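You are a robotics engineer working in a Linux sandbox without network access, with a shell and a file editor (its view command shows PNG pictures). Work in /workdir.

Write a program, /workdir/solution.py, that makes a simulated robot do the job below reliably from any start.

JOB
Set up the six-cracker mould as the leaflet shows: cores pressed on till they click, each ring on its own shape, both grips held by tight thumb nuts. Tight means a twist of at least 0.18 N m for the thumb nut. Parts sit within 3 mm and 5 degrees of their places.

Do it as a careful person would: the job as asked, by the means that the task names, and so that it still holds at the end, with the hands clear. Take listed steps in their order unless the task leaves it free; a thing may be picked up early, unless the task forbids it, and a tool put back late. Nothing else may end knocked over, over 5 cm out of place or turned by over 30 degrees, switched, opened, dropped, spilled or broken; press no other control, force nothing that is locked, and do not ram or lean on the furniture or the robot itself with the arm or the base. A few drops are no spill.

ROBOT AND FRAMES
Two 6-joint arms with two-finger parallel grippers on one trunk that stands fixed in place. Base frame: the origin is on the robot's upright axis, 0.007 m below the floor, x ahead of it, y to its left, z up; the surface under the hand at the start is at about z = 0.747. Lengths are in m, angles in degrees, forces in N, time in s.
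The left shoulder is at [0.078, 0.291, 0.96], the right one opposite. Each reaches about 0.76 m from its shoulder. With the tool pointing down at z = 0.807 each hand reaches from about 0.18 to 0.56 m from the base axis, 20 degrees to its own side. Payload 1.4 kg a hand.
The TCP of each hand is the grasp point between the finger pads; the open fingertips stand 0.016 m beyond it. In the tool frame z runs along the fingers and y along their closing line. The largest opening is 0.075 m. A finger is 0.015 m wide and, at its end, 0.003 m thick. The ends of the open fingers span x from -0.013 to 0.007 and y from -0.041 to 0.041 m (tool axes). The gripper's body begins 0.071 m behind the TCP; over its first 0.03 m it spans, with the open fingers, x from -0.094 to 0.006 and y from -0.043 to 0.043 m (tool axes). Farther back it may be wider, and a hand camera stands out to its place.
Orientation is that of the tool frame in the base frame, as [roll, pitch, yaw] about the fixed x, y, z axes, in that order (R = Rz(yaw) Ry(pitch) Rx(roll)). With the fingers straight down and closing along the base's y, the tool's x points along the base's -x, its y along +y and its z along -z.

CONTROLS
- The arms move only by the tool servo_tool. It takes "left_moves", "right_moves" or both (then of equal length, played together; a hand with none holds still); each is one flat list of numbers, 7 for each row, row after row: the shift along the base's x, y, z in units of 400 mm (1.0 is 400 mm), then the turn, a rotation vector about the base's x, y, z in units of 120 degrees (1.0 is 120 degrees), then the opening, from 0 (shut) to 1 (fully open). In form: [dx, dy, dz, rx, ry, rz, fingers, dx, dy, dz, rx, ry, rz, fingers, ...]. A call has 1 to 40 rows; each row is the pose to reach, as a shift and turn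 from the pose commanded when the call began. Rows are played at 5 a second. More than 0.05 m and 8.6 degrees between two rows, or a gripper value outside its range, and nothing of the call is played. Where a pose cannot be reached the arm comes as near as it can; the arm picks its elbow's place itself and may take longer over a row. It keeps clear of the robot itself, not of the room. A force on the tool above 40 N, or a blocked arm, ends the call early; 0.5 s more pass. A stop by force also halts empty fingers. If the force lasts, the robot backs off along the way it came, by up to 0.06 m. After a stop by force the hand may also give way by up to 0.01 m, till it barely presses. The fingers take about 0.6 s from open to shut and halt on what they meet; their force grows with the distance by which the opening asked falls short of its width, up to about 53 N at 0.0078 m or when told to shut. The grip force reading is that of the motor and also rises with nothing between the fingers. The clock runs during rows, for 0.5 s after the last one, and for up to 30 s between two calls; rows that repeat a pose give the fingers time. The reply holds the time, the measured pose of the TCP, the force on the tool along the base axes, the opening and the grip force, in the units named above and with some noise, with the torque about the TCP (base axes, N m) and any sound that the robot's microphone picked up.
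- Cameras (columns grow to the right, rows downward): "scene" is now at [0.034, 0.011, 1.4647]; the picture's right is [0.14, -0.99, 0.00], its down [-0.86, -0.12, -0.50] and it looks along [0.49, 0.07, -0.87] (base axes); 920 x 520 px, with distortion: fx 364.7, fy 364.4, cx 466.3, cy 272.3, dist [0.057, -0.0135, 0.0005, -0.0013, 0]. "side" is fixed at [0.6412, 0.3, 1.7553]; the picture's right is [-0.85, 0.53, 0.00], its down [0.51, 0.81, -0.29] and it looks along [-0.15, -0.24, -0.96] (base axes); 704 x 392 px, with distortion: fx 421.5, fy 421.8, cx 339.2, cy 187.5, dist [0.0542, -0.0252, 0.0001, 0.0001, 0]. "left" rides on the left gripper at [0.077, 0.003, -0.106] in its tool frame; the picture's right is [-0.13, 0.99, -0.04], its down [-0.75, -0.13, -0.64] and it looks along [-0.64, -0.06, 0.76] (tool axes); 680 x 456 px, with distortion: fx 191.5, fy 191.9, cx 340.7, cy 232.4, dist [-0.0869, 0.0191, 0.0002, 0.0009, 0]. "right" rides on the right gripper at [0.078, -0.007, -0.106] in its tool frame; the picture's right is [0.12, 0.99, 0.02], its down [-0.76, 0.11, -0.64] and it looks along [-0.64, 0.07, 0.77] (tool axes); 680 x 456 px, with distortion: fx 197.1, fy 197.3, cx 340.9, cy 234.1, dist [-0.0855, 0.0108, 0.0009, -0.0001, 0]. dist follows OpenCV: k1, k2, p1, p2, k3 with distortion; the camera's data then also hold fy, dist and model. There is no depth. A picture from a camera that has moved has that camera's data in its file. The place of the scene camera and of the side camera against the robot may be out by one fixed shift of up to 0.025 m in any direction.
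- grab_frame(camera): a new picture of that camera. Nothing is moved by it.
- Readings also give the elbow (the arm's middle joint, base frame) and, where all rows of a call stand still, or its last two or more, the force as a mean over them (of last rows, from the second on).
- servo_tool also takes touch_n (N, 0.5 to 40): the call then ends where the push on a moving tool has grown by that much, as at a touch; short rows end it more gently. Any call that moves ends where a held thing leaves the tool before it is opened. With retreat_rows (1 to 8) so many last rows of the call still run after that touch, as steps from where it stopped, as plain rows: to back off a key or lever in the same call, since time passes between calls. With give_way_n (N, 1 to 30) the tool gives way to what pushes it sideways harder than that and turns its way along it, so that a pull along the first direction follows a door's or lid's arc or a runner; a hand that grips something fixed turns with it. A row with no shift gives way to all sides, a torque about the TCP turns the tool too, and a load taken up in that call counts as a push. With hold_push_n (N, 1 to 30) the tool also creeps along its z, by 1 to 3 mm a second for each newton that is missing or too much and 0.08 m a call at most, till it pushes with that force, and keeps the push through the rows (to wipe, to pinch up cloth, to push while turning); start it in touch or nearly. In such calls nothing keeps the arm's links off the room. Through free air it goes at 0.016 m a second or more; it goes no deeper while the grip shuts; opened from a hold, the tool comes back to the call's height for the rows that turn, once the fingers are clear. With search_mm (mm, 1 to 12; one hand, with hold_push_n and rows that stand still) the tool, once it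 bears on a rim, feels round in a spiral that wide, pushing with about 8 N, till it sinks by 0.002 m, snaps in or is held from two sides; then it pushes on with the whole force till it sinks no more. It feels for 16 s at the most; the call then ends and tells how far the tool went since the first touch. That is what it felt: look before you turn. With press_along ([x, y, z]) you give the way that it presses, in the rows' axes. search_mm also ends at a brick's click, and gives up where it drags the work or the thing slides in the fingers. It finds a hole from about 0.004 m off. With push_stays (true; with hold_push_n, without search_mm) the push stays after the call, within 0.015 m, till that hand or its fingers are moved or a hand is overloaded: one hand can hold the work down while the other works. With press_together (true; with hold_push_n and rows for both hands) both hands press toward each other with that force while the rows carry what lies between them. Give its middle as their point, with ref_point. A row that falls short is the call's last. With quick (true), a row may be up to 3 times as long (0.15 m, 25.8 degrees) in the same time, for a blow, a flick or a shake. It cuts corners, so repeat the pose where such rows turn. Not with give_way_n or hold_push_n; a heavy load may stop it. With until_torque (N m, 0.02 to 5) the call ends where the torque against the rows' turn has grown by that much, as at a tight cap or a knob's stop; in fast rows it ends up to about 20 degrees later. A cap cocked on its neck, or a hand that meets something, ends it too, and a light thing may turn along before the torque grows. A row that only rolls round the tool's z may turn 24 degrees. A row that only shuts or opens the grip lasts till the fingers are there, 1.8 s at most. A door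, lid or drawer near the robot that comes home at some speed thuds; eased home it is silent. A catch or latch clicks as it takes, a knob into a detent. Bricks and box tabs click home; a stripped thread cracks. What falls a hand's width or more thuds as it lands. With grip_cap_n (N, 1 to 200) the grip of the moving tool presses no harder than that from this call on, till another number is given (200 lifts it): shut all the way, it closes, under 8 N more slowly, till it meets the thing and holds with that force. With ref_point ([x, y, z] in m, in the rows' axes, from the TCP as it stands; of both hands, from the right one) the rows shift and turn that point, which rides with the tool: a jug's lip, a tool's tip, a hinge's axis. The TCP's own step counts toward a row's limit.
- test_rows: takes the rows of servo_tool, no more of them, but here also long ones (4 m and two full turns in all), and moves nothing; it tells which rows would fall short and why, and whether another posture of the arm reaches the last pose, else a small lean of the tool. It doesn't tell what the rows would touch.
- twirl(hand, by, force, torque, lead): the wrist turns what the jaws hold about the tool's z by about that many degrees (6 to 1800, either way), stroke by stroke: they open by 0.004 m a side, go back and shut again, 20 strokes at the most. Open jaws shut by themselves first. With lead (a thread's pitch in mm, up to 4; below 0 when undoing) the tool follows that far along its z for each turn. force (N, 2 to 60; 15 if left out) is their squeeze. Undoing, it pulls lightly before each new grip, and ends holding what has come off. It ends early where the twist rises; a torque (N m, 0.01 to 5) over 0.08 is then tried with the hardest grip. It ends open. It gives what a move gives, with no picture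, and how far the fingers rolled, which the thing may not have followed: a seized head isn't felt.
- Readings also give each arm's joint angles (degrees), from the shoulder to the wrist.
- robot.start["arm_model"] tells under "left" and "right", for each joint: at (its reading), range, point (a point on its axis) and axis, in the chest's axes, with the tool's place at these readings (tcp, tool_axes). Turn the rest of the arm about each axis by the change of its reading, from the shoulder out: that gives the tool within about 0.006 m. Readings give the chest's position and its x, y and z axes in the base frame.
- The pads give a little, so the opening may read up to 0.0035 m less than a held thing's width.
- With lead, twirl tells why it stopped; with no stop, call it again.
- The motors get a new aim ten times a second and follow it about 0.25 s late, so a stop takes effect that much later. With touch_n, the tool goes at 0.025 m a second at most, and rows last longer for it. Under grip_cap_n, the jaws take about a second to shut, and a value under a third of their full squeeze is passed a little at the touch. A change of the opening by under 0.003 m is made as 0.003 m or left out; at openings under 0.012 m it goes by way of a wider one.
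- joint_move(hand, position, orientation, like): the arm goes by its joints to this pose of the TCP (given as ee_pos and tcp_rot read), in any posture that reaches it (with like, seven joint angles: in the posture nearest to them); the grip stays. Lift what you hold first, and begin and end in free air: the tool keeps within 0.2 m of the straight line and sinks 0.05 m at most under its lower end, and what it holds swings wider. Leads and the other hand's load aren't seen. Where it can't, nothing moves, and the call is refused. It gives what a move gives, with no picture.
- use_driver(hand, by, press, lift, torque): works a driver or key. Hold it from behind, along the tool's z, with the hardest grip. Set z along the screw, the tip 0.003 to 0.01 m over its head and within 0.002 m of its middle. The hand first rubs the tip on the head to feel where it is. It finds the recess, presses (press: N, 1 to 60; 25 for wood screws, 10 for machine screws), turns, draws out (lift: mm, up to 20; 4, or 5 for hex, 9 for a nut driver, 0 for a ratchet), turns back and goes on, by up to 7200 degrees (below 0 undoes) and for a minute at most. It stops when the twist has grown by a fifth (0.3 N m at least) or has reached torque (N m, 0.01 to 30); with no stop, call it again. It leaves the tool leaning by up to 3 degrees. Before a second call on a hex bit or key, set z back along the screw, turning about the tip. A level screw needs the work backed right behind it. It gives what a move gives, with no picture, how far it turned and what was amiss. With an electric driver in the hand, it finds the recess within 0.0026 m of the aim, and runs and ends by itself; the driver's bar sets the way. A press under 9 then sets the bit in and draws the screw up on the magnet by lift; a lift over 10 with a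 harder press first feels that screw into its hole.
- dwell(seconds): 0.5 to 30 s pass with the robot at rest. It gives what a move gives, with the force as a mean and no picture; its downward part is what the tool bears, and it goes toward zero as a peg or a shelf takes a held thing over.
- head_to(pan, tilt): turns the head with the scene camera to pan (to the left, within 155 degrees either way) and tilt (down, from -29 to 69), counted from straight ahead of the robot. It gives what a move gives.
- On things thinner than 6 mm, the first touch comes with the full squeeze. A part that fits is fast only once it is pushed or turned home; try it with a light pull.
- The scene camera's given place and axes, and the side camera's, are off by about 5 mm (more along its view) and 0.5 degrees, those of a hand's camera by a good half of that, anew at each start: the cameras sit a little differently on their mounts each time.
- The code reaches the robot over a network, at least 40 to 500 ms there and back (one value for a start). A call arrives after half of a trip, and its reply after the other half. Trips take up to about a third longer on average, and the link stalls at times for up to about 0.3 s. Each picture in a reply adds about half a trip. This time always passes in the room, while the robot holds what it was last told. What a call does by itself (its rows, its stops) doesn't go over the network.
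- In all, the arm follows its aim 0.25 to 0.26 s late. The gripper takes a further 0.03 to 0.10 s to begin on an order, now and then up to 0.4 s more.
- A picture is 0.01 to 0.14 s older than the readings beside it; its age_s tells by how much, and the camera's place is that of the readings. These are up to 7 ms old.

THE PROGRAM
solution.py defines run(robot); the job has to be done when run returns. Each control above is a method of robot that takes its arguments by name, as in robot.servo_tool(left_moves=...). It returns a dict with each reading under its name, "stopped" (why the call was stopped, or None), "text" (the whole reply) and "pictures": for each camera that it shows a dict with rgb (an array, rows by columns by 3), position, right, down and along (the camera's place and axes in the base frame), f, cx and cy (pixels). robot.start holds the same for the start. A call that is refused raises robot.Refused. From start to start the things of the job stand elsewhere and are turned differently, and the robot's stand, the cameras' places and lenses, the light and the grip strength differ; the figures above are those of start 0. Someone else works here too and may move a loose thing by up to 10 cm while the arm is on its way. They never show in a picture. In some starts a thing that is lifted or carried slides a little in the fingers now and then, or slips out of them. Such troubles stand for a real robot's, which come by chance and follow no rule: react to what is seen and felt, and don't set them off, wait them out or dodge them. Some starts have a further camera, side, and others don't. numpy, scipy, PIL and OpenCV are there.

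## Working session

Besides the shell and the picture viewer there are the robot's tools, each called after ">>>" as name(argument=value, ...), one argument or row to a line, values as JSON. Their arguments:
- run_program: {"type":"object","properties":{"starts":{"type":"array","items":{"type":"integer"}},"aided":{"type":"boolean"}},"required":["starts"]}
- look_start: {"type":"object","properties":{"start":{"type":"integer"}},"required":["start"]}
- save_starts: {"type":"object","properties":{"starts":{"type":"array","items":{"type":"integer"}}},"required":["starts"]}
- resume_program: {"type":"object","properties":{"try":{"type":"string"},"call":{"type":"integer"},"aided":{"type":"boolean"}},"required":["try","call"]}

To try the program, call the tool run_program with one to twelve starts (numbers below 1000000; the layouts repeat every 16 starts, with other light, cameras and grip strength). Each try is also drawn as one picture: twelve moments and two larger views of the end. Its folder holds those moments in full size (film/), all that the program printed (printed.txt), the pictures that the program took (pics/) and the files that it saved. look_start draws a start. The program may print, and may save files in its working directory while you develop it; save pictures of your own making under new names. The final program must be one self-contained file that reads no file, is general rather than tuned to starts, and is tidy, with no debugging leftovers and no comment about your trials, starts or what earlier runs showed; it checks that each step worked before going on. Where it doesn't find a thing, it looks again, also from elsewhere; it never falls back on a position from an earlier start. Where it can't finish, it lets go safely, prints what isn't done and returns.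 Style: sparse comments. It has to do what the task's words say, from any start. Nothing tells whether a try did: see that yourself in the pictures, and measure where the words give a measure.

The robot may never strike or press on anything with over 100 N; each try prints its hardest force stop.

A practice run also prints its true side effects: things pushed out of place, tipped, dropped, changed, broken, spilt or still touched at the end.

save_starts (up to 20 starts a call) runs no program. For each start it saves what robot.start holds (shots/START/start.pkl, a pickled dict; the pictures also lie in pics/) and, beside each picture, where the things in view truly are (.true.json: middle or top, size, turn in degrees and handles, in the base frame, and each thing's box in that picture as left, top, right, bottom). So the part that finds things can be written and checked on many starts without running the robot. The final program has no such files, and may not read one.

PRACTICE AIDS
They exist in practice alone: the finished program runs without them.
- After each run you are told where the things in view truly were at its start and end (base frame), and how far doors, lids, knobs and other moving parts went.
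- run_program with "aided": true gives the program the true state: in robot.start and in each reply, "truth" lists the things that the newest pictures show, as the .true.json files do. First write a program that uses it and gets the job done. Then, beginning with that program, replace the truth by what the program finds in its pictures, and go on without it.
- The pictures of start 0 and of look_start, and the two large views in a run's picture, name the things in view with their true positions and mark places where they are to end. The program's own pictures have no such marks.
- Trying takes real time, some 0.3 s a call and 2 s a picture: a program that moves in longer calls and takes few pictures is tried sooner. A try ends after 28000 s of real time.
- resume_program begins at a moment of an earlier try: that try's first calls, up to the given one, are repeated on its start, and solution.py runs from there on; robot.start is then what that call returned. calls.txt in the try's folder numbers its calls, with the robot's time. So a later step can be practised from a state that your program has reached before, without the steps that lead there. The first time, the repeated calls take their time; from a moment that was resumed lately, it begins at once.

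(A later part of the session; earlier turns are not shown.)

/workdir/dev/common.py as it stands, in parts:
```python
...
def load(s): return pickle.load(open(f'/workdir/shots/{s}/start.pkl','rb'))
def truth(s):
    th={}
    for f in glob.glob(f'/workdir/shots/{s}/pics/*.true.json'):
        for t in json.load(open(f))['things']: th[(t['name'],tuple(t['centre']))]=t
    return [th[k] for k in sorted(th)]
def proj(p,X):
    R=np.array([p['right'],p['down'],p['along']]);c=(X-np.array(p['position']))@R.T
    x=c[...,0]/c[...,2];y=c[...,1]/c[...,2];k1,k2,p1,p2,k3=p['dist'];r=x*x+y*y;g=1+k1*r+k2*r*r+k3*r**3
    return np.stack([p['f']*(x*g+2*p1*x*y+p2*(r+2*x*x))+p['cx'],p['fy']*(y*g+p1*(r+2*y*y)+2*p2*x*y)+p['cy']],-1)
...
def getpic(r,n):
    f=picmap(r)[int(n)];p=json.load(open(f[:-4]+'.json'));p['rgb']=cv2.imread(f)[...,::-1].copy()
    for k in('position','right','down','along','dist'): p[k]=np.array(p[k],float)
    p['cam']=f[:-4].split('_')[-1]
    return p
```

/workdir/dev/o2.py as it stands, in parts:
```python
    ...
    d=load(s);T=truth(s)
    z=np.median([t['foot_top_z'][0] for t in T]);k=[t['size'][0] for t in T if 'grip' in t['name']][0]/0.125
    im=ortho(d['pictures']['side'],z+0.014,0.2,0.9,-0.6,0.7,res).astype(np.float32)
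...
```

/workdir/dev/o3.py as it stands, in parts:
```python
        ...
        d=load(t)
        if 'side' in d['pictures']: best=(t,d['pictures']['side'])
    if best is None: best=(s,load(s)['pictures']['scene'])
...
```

View /workdir/dev/t.png

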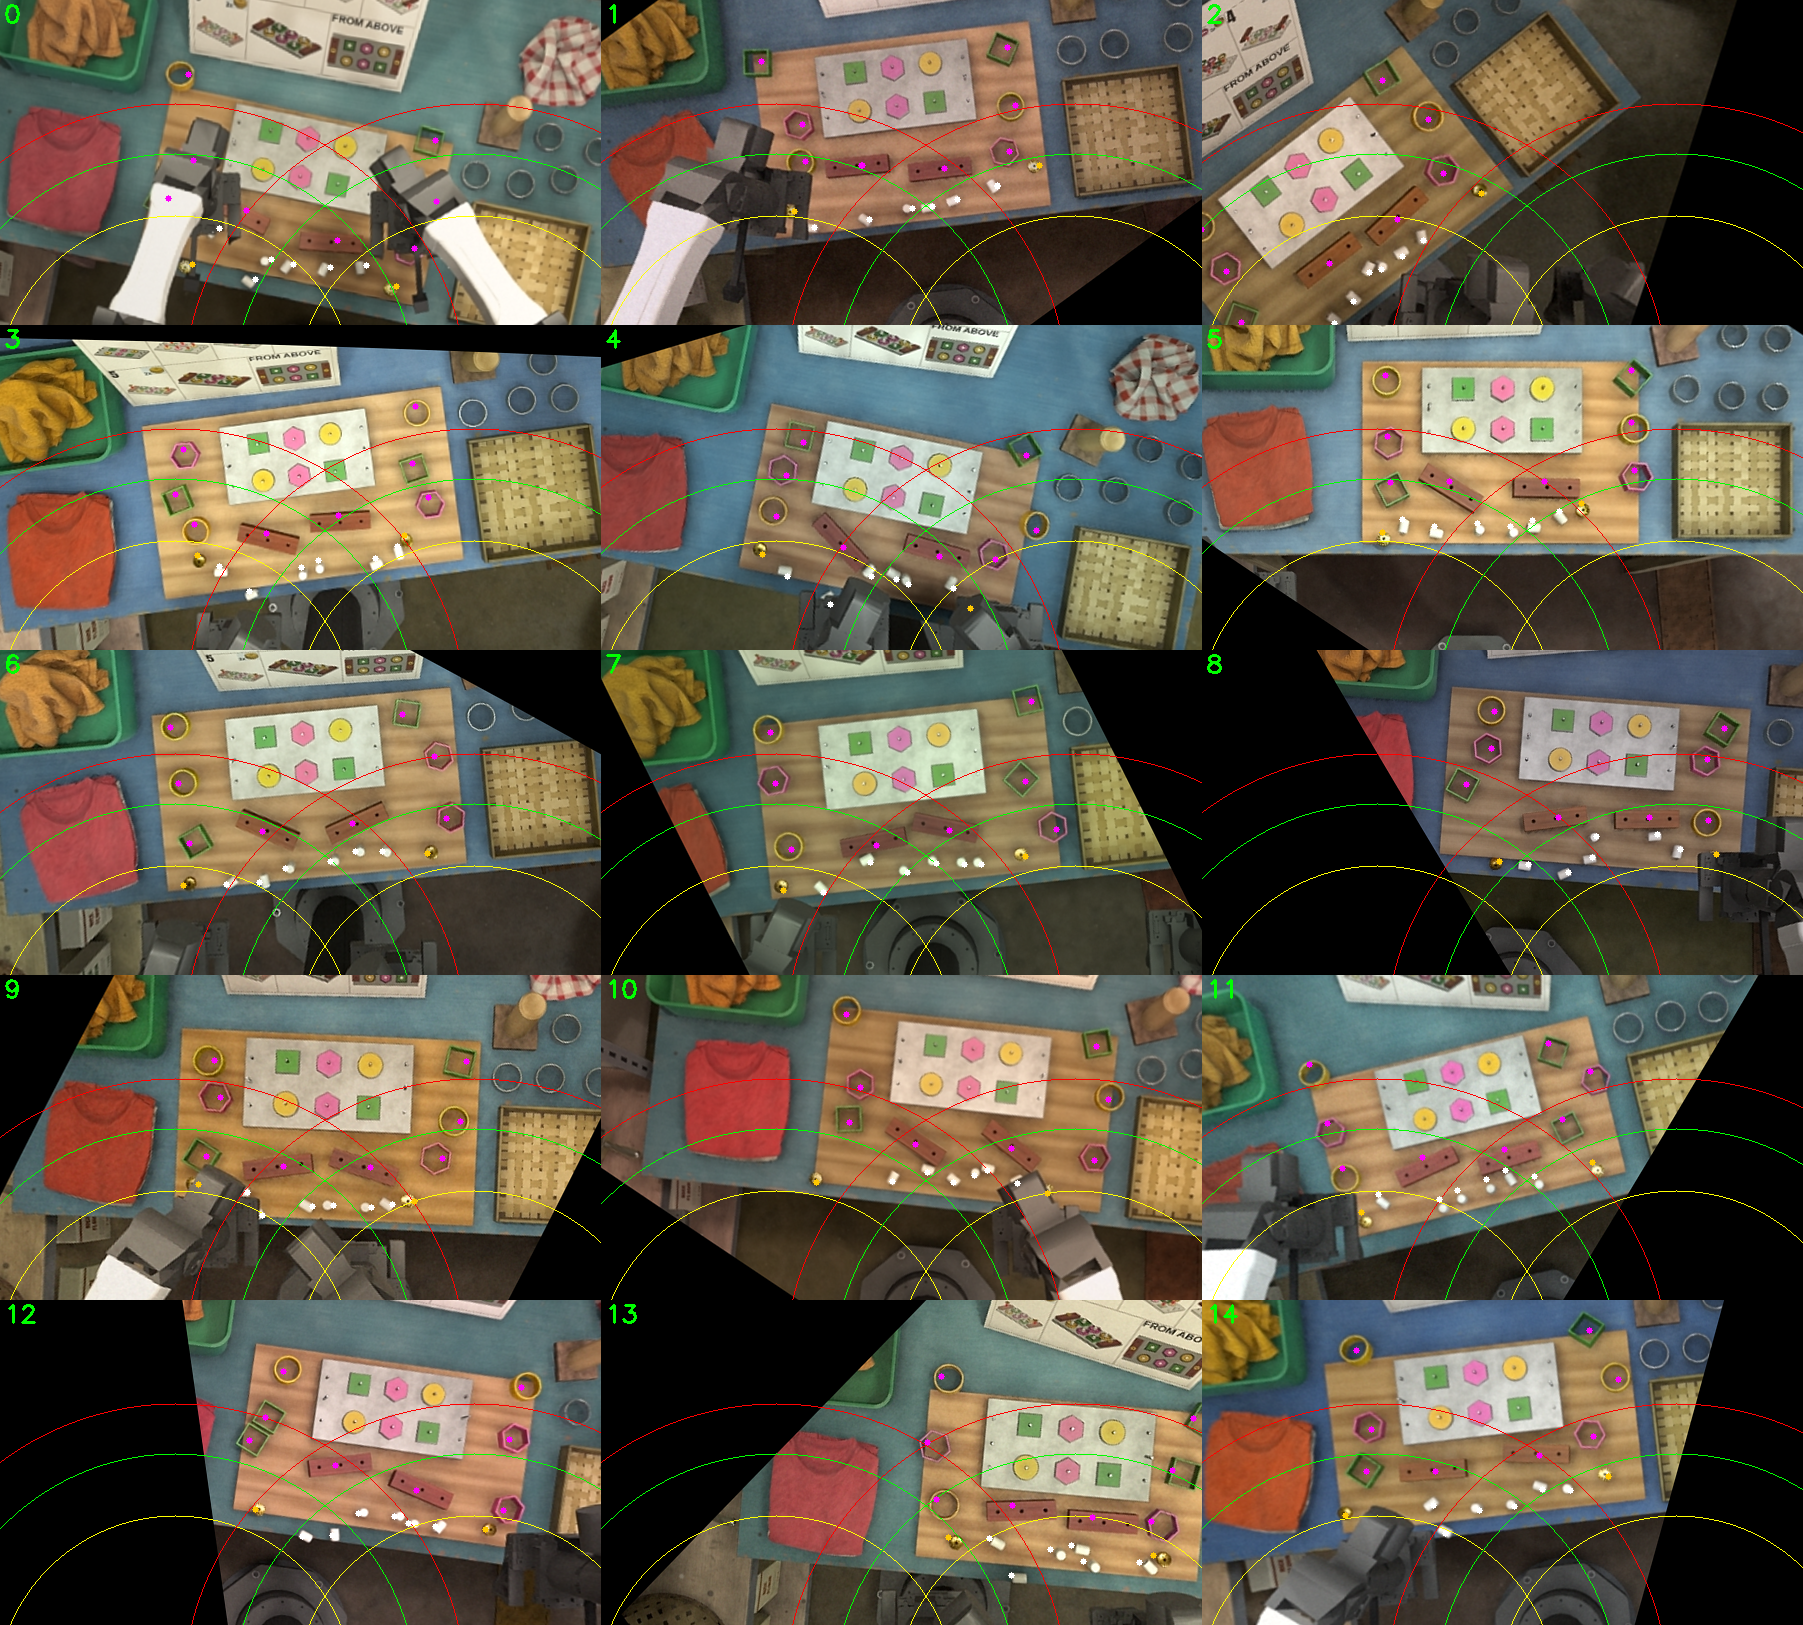

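```bash
cd /workdir
cat > dev/col0.py <<'E'
from common import *
import os
PL={0:(.546,.018,-13),1:(.664,.064,6),2:(.494,.434,38),3:(.616,.066,7),4:(.54,.046,-11),5:(.68,.058,-1),6:(.654,.036,6),7:(.64,.042,5),8:(.678,-.136,-5),9:(.626,-.022,-3),10:(.644,-.086,-7),11:(.642,.15,14),12:(.626,-.132,-9),13:(.572,-.258,-6),14:(.65,.094,5),15:(.684,.014,2)}
S=sorted(map(int,os.listdir('shots')))
ims=[]
for s in S[:35]:
    d=load(s);p=d['pictures']['scene'];x,y,a=PL[s%16]
    c=proj(p,np.array([x-.08,y,.76])).astype(int)
    im=np.pad(p['rgb'],((200,200),(300,300),(0,0)))[c[1]+200-85:c[1]+200+105,c[0]+300-190:c[0]+300+190,::-1].copy()
    cv2.putText(im,str(s),(4,18),0,0.6,(0,255,0),2);ims.append(im)
cv2.imwrite('dev/t.png',np.vstack([np.hstack(ims[i:i+5]) for i in range(0,35,5)]))
for s in range(16):
    T=truth(s)+truth(s+16);z=sorted(set(t['foot_top_z'] for t in truth(s)))
    g=[t['size'] for t in T if 'grip' in t['name']][:1];print(s,z,g,[(t['name'][:5],t['tilt']) for t in truth(s) if 3<t['tilt']<87 or t['tilt']>93])
E
python3 dev/col0.py
```

```text
Traceback (most recent call last):
  File "/workdir/dev/col0.py", line 13, in <module>
    T=truth(s)+truth(s+16);z=sorted(set(t['foot_top_z'] for t in truth(s)))
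                                    ~~~^^^^^^^^^^^^^^^^^^^^^^^^^^^^^^^^^^^
TypeError: unhashable type: 'list'
```

View /workdir/dev/t.png

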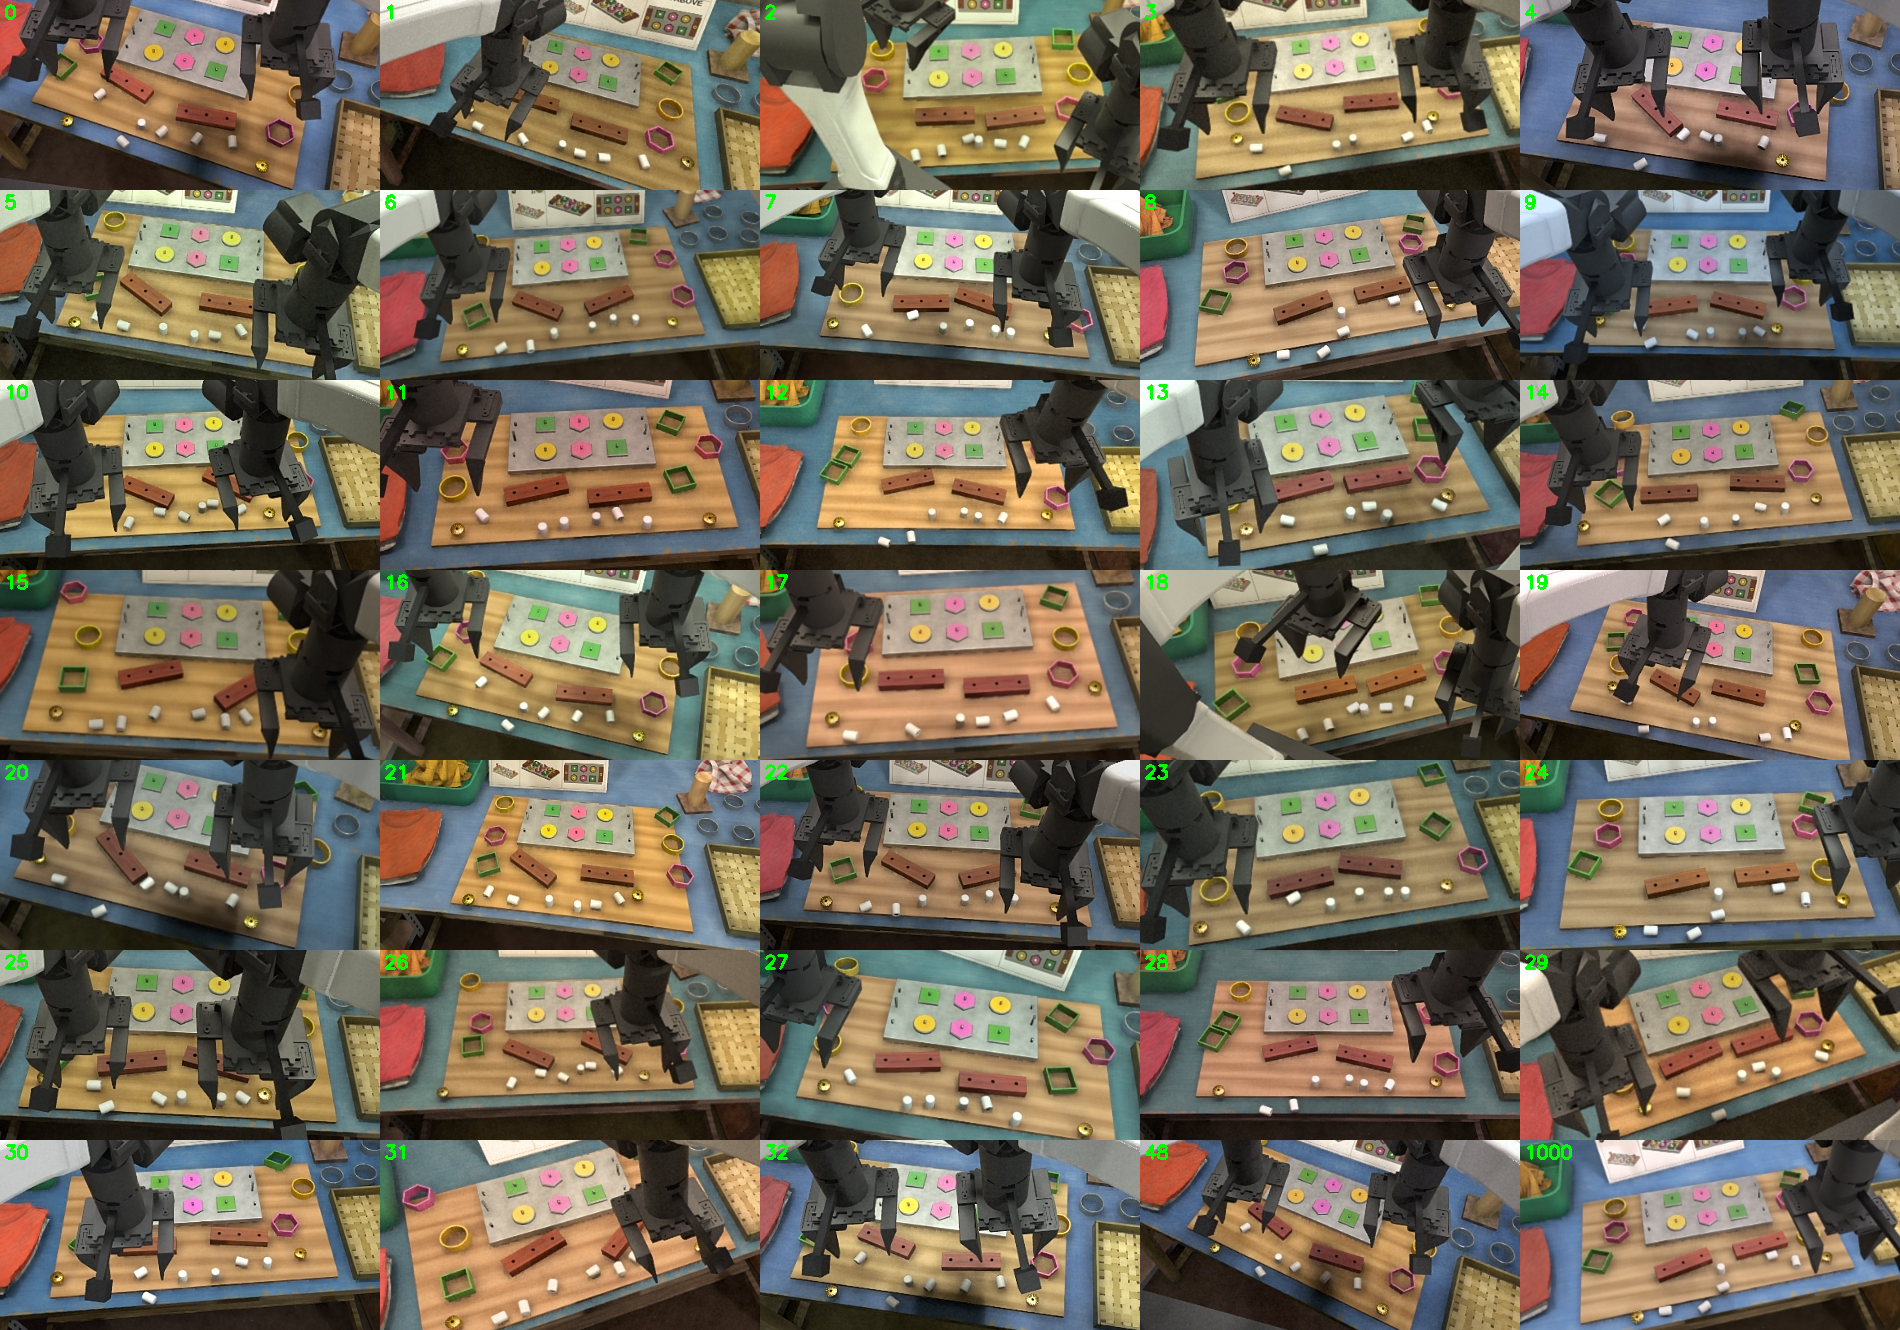

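```bash
cd /workdir; cat runs/007_start0/pics/$(ls runs/007_start0/pics | grep -v '^000' | grep json | head -1); echo; python3 - <<'E'
import sys; sys.path.insert(0,'dev')
from common import *
L=pickle.load(open('runs/007_start0/log.pkl','rb'));print(L[3][3])
for s in range(16):
    T=truth(s)+truth(s+16);z=sorted(set(t['foot_top_z'][0] for t in truth(s)))
    g=[t['size'] for t in T if 'grip' in t['name']][:1];print(s,z,g)
ims=[cv2.resize(getpic(7,n)['rgb'][180:420,190:530,::-1],None,fx=3,fy=3,interpolation=cv2.INTER_CUBIC) for n in(5,11)]
im=(255*(np.hstack(ims)/255.)**.55).astype(np.uint8)
for k in range(2):
  for x in range(200,530,20): cv2.putText(im,str(x),(k*1020+(x-190)*3-12,12),0,0.4,(0,0,255),1);cv2.line(im,(k*1020+(x-190)*3+1,14),(k*1020+(x-190)*3+1,24),(0,0,255))
  for y in range(200,420,20): cv2.putText(im,str(y),(k*1020,(y-180)*3+5),0,0.4,(0,0,255),1)
cv2.imwrite('dev/t.png',im)
E
```

```text
{"position": [0.3878, 0.1412, 0.9255], "right": [0.6127, 0.7896, 0.0352], "down": [0.5891, -0.486, 0.6456], "along": [0.5268, -0.3748, -0.7628], "f": 191.5, "cx": 340.7, "cy": 232.4, "fy": 191.9, "dist": [-0.0869, 0.0191, 0.0002, 0.0009, 0], "model": "radial", "age_s": 0.038}
{'stopped': None, 'text': "t: 7.5\nleft_ee_pos: [0.4521, 0.0993, 0.8202]\nleft_tcp_rot: [-180.0, 0.2, 149.9]\nleft_contact_force: [-5.2, 2.7, -0.8]\nleft_mean force: [-4.76, 2.85, 0.05]\nleft_torque: [-0.06, -0.03, 0.02]\nleft_finger_gap: 0.0751\nleft_gripper_force: 0.1\nleft_joint angles: [27.4, 55.1, 0.0, 60.3, 64.5, 90.0, -2.7]\nleft_elbow: [0.27, 0.1911, 1.1109]\nright_ee_pos: [0.2486, -0.4004, 0.98]\nright_tcp_rot: [-179.8, -0.2, 179.9]\nright_contact_force: [-0.7, 0.7, -1.5]\nright_mean force: [-0.66, 1.04, -0.98]\nright_torque: [-0.07, 0.01, -0.03]\nright_finger_gap: 0.0751\nright_gripper_force: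 0.1\nright_joint angles: [-23.1, -4.1, 0.0, 108.6, 75.6, 90.3, -23.1]\nright_elbow: [0.0612, -0.3, 1.2231]\nleft joints allow a turn about the tool's z of: [110.0, -120.0]\nchest position: [-0.0, 0.0, 0.9599]\nchest axes: [[1.0, 0.0, 0.0], [0.0, 1.0, 0.0], [0.0, 0.0, 1.0]]\nhead pan, tilt: [7.8, 60.1]", 't': 7.5, 'left_ee_pos': [0.4521, 0.0993, 0.8202], 'left_tcp_rot': [-180.0, 0.2, 149.9], 'left_contact_force': [-5.2, 2.7, -0.8], 'left_mean force': [-4.76, 2.85, 0.05], 'left_torque': [-0.06, -0.03, 0.02], 'left_finger_gap': 0.0751, 'left_gripper_force': 0.1, 'left_joint angles': [27.4, 55.1, 0.0, 60.3, 64.5, 90.0, -2.7], 'left_elbow': [0.27, 0.1911, 1.1109], 'right_ee_pos': [0.2486, -0.4004, 0.98], 'right_tcp_rot': [-179.8, -0.2, 179.9], 'right_contact_force': [-0.7, 0.7, -1.5], 'right_mean force': [-0.66, 1.04, -0.98], 'right_torque': [-0.07, 0.01, -0.03], 'right_finger_gap': 0.0751, 'right_gripper_force': 0.1, 'right_joint angles': [-23.1, -4.1, 0.0, 108.6, 75.6, 90.3, -23.1], 'right_elbow': [0.0612, -0.3, 1.2231], "left joints allow a turn about the tool's z of": [110.0, -120.0], 'chest position': [-0.0, 0.0, 0.9599], 'chest axes': [[1.0, 0.0, 0.0], [0.0, 1.0, 0.0], [0.0, 0.0, 1.0]], 'head pan, tilt': [7.8, 60.1], 'truth': [{'name': 'round ring', 'centre': [0.702, 0.274, 0.761], 'size': [0.054, 0.054, 0.019], 'yaw': -53.0, 'tilt': 11, 'foot_top_z': [0.744, 0.778]}, {'name': 'six-sided ring', 'centre': [0.529, 0.263, 0.765], 'size': [0.052, 0.06, 0.019], 'yaw': -44.0, 'tilt': 0, 'foot_top_z': [0.756, 0.775]}, {'name': 'square ring', 'centre': [0.452, 0.314, 0.765], 'size': [0.05, 0.05, 0.019], 'yaw': -28.0, 'tilt': 0, 'foot_top_z': [0.756, 0.775]}, {'name': 'round ring', 'centre': [0.447, -0.223, 0.765], 'size': [0.054, 0.054, 0.019], 'yaw': -37.0, 'tilt': 0, 'foot_top_z':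 [0.756, 0.775]}, {'name': 'six-sided ring', 'centre': [0.354, -0.178, 0.765], 'size': [0.052, 0.06, 0.019], 'yaw': 37.0, 'tilt': 0, 'foot_top_z': [0.756, 0.775]}, {'name': 'square ring', 'centre': [0.57, -0.22, 0.765], 'size': [0.05, 0.05, 0.019], 'yaw': -106.0, 'tilt': 0, 'foot_top_z': [0.756, 0.775]}, {'name': 'wooden grip', 'centre': [0.429, 0.158, 0.765], 'size': [0.125, 0.035, 0.019], 'yaw': 63.0, 'tilt': 0, 'foot_top_z': [0.756, 0.775]}, {'name': 'wooden grip', 'centre': [0.37, -0.025, 0.765], 'size': [0.125, 0.035, 0.019], 'yaw': 86.0, 'tilt': 0, 'foot_top_z': [0.756, 0.775]}, {'name': 'mould core', 'centre': [0.393, 0.211, 0.764], 'size': [0.017, 0.017, 0.025], 'yaw': 46.0, 'tilt': 90, 'foot_top_z': [0.756, 0.773]}, {'name': 'mould core', 'centre': [0.292, 0.14, 0.755], 'size': [0.017, 0.017, 0.025], 'yaw': -129.0, 'tilt': 90, 'foot_top_z': [0.747, 0.764]}, {'name': 'mould core', 'centre': [0.332, 0.107, 0.768], 'size': [0.017, 0.017, 0.025], 'yaw': 144.0, 'tilt': 0, 'foot_top_z': [0.756, 0.781]}, {'name': 'mould core', 'centre': [0.322, 0.064, 0.764], 'size': [0.017, 0.017, 0.025], 'yaw': 60.0, 'tilt': 90, 'foot_top_z': [0.756, 0.773]}, {'name': 'mould core', 'centre': [0.316, -0.01, 0.764], 'size': [0.017, 0.017, 0.025], 'yaw': 74.0, 'tilt': 90, 'foot_top_z': [0.756, 0.773]}, {'name': 'mould core', 'centre': [0.319, -0.083, 0.764], 'size': [0.017, 0.017, 0.025], 'yaw': -97.0, 'tilt': 90, 'foot_top_z': [0.756, 0.773]}, {'name': 'thumb nut', 'centre': [0.322, 0.266, 0.754], 'size': [0.025, 0.025, 0.014], 'yaw': -180.0, 'tilt': 0, 'foot_top_z': [0.747, 0.761]}, {'name': 'thumb nut', 'centre': [0.277, -0.143, 0.763], 'size': [0.025, 0.025, 0.014], 'yaw': 152.0, 'tilt': 0, 'foot_top_z': [0.756, 0.77]}]}
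0 [0.744, 0.747, 0.756] [[0.125, 0.035, 0.019]]
1 [0.743] [[0.126, 0.035, 0.019]]
2 [0.745] [[0.137, 0.038, 0.021]]
3 [0.742, 0.752] [[0.12, 0.033, 0.018]]
4 [0.746, 0.747, 0.754, 0.757] [[0.128, 0.036, 0.02]]
5 [0.751] [[0.131, 0.036, 0.02]]
6 [0.75] [[0.126, 0.035, 0.019]]
7 [0.744] [[0.132, 0.036, 0.02]]
8 [0.738, 0.744, 0.753] [[0.126, 0.035, 0.019]]
9 [0.741] [[0.138, 0.038, 0.021]]
10 [0.753] [[0.125, 0.035, 0.019]]
11 [0.742, 0.75, 0.752] [[0.124, 0.034, 0.019]]
12 [0.735, 0.737, 0.746] [[0.123, 0.034, 0.019]]
13 [0.744, 0.752, 0.753, 0.755] [[0.135, 0.037, 0.021]]
14 [0.732, 0.738, 0.74] [[0.132, 0.037, 0.02]]
15 [0.757] [[0.131, 0.036, 0.02]]
```

View /workdir/dev/t.png

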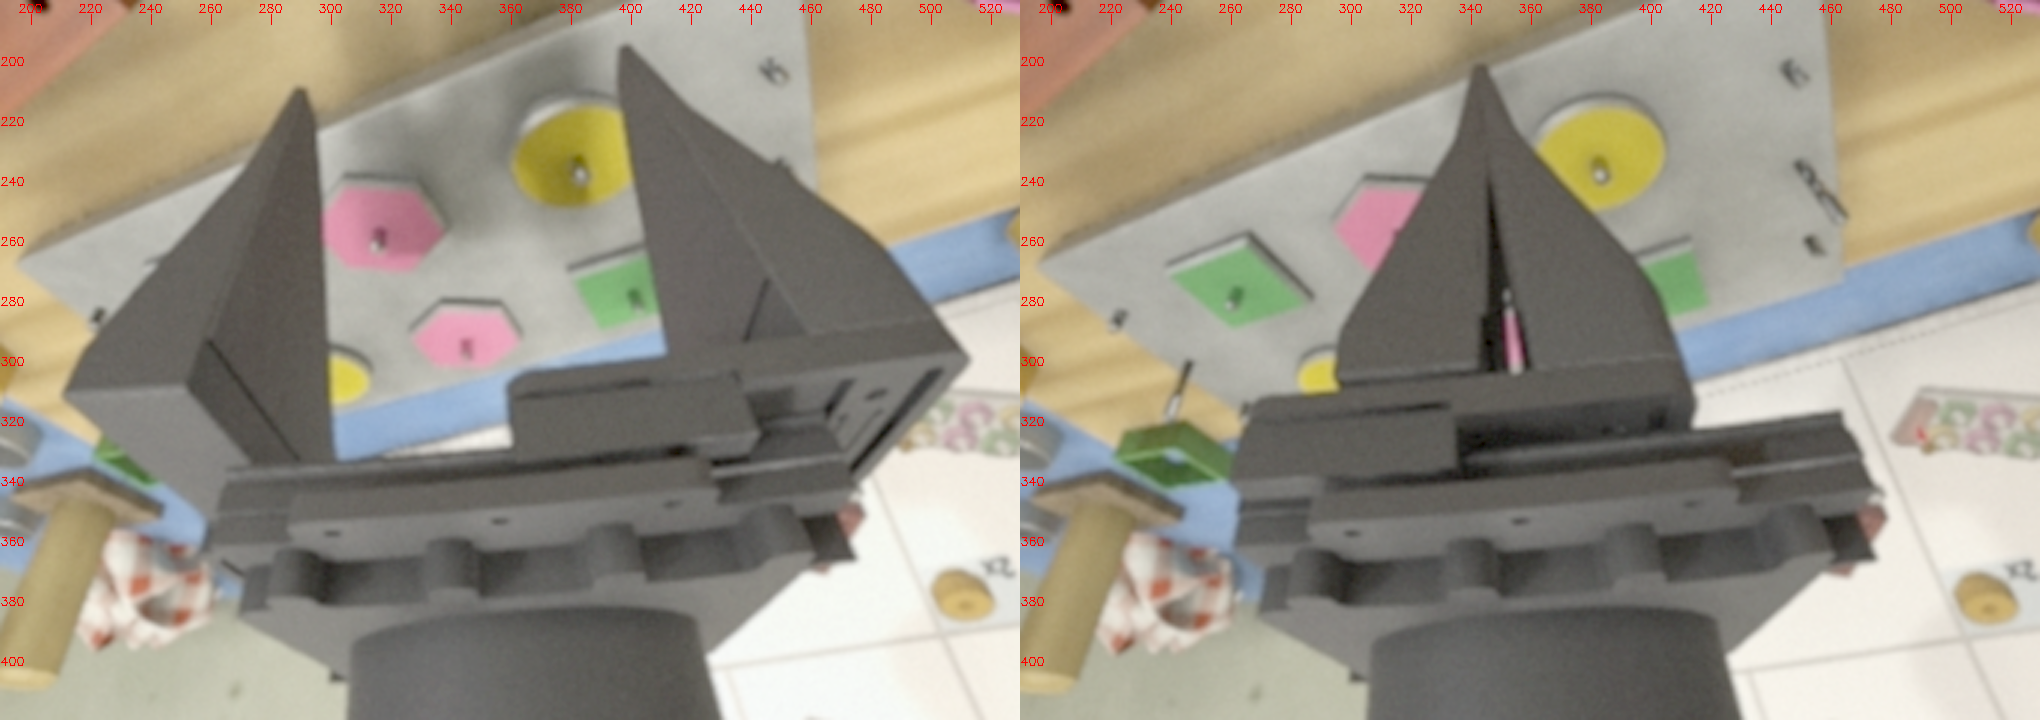

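```bash
cd /workdir; python3 - <<'E'
import sys; sys.path.insert(0,'dev')
from common import *
from kin import *
L=pickle.load(open('runs/007_start0/log.pkl','rb'));r=L[3][3];p=getpic(7,5)
R=Ro.from_euler('xyz',r['left_tcp_rot'],degrees=True).as_matrix();t=np.array(r['left_ee_pos'])
Rc=R.T@np.array([p['right'],p['down'],p['along']]).T;tc=R.T@(p['position']-t);print(tc)
K=np.array([[p['f'],0,p['cx']],[0,p['fy'],p['cy']],[0,0,1]])
def ray(u): return Rc@np.r_[cv2.undistortPoints(np.array([[u]],float),K,p['dist'])[0,0],1]
for n,a,b,s in(('tip+',(398,194.5),(344,201),1),('tip-',(289.5,209),(342,201.3),-1),('in+',(461,291),(355,302),1),('in-',(252.5,308),(344,303),-1),('out+',(512.5,299),(414.5,314),1),('out-',(211,311),(296,306),-1),('sh+',(482,259),(392,260),1),('sh-',(217,297),(297,290),-1),('kink+',(421,221),(360,226),1),('kink-',(272,236),(333,229),-1)):
    x=np.linalg.lstsq(np.c_[ray(a),-ray(b)],[0,s*.0375,0],rcond=None)[0];print(n,(tc+x[0]*ray(a))*1e3,(tc+x[1]*ray(b))*1e3)
for u,y in(((412,297),.0375),((404,250),.0375),((396.5,202),.0375),((301,333),-.0375),((298,270),-.0375),((294.5,217),-.0375)):
    d=ray(u);print(u,(tc+d*(y-tc[1])/d[1])*1e3)
E
```

```text
[ 0.0763  0.004  -0.1056]
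tip+ [ 6.9669 38.5148  9.7217] [7.3111 1.0191 9.9274]
tip- [  7.5209 -37.8565   9.0434] [ 7.7386 -0.3582  9.1734]
in+ [ 13.6243  39.3943 -70.7731] [ 13.9399   1.9052 -70.2159]
in- [  9.4769 -39.979  -66.3001] [  8.9097  -2.5145 -67.3049]
out+ [  5.9986  60.5782 -72.6886] [  5.7692  23.0864 -73.1931]
out- [  9.4949 -59.0317 -66.3348] [  9.2144 -21.5402 -66.826 ]
sh+ [ 11.785   55.8187 -56.8732] [ 14.6202  18.817  -53.6485]
sh- [  9.22   -59.6197 -59.4192] [  9.2108 -22.1197 -59.4325]
kink+ [  0.8793  46.6104 -14.4021] [  2.1676   9.1832 -13.3707]
kink- [  6.5732 -44.4946 -17.6181] [  6.1723  -7.0016 -17.9398]
(412, 297) [-40.3947  37.5    -40.4915]
(404, 250) [-21.5597  37.5    -15.7388]
(396.5, 202) [ 1.5918 37.5     8.8705]
(301, 333) [-48.6236 -37.5    -53.3805]
(298, 270) [-26.3368 -37.5    -18.3778]
(294.5, 217) [ -1.9593 -37.5     12.3858]
```

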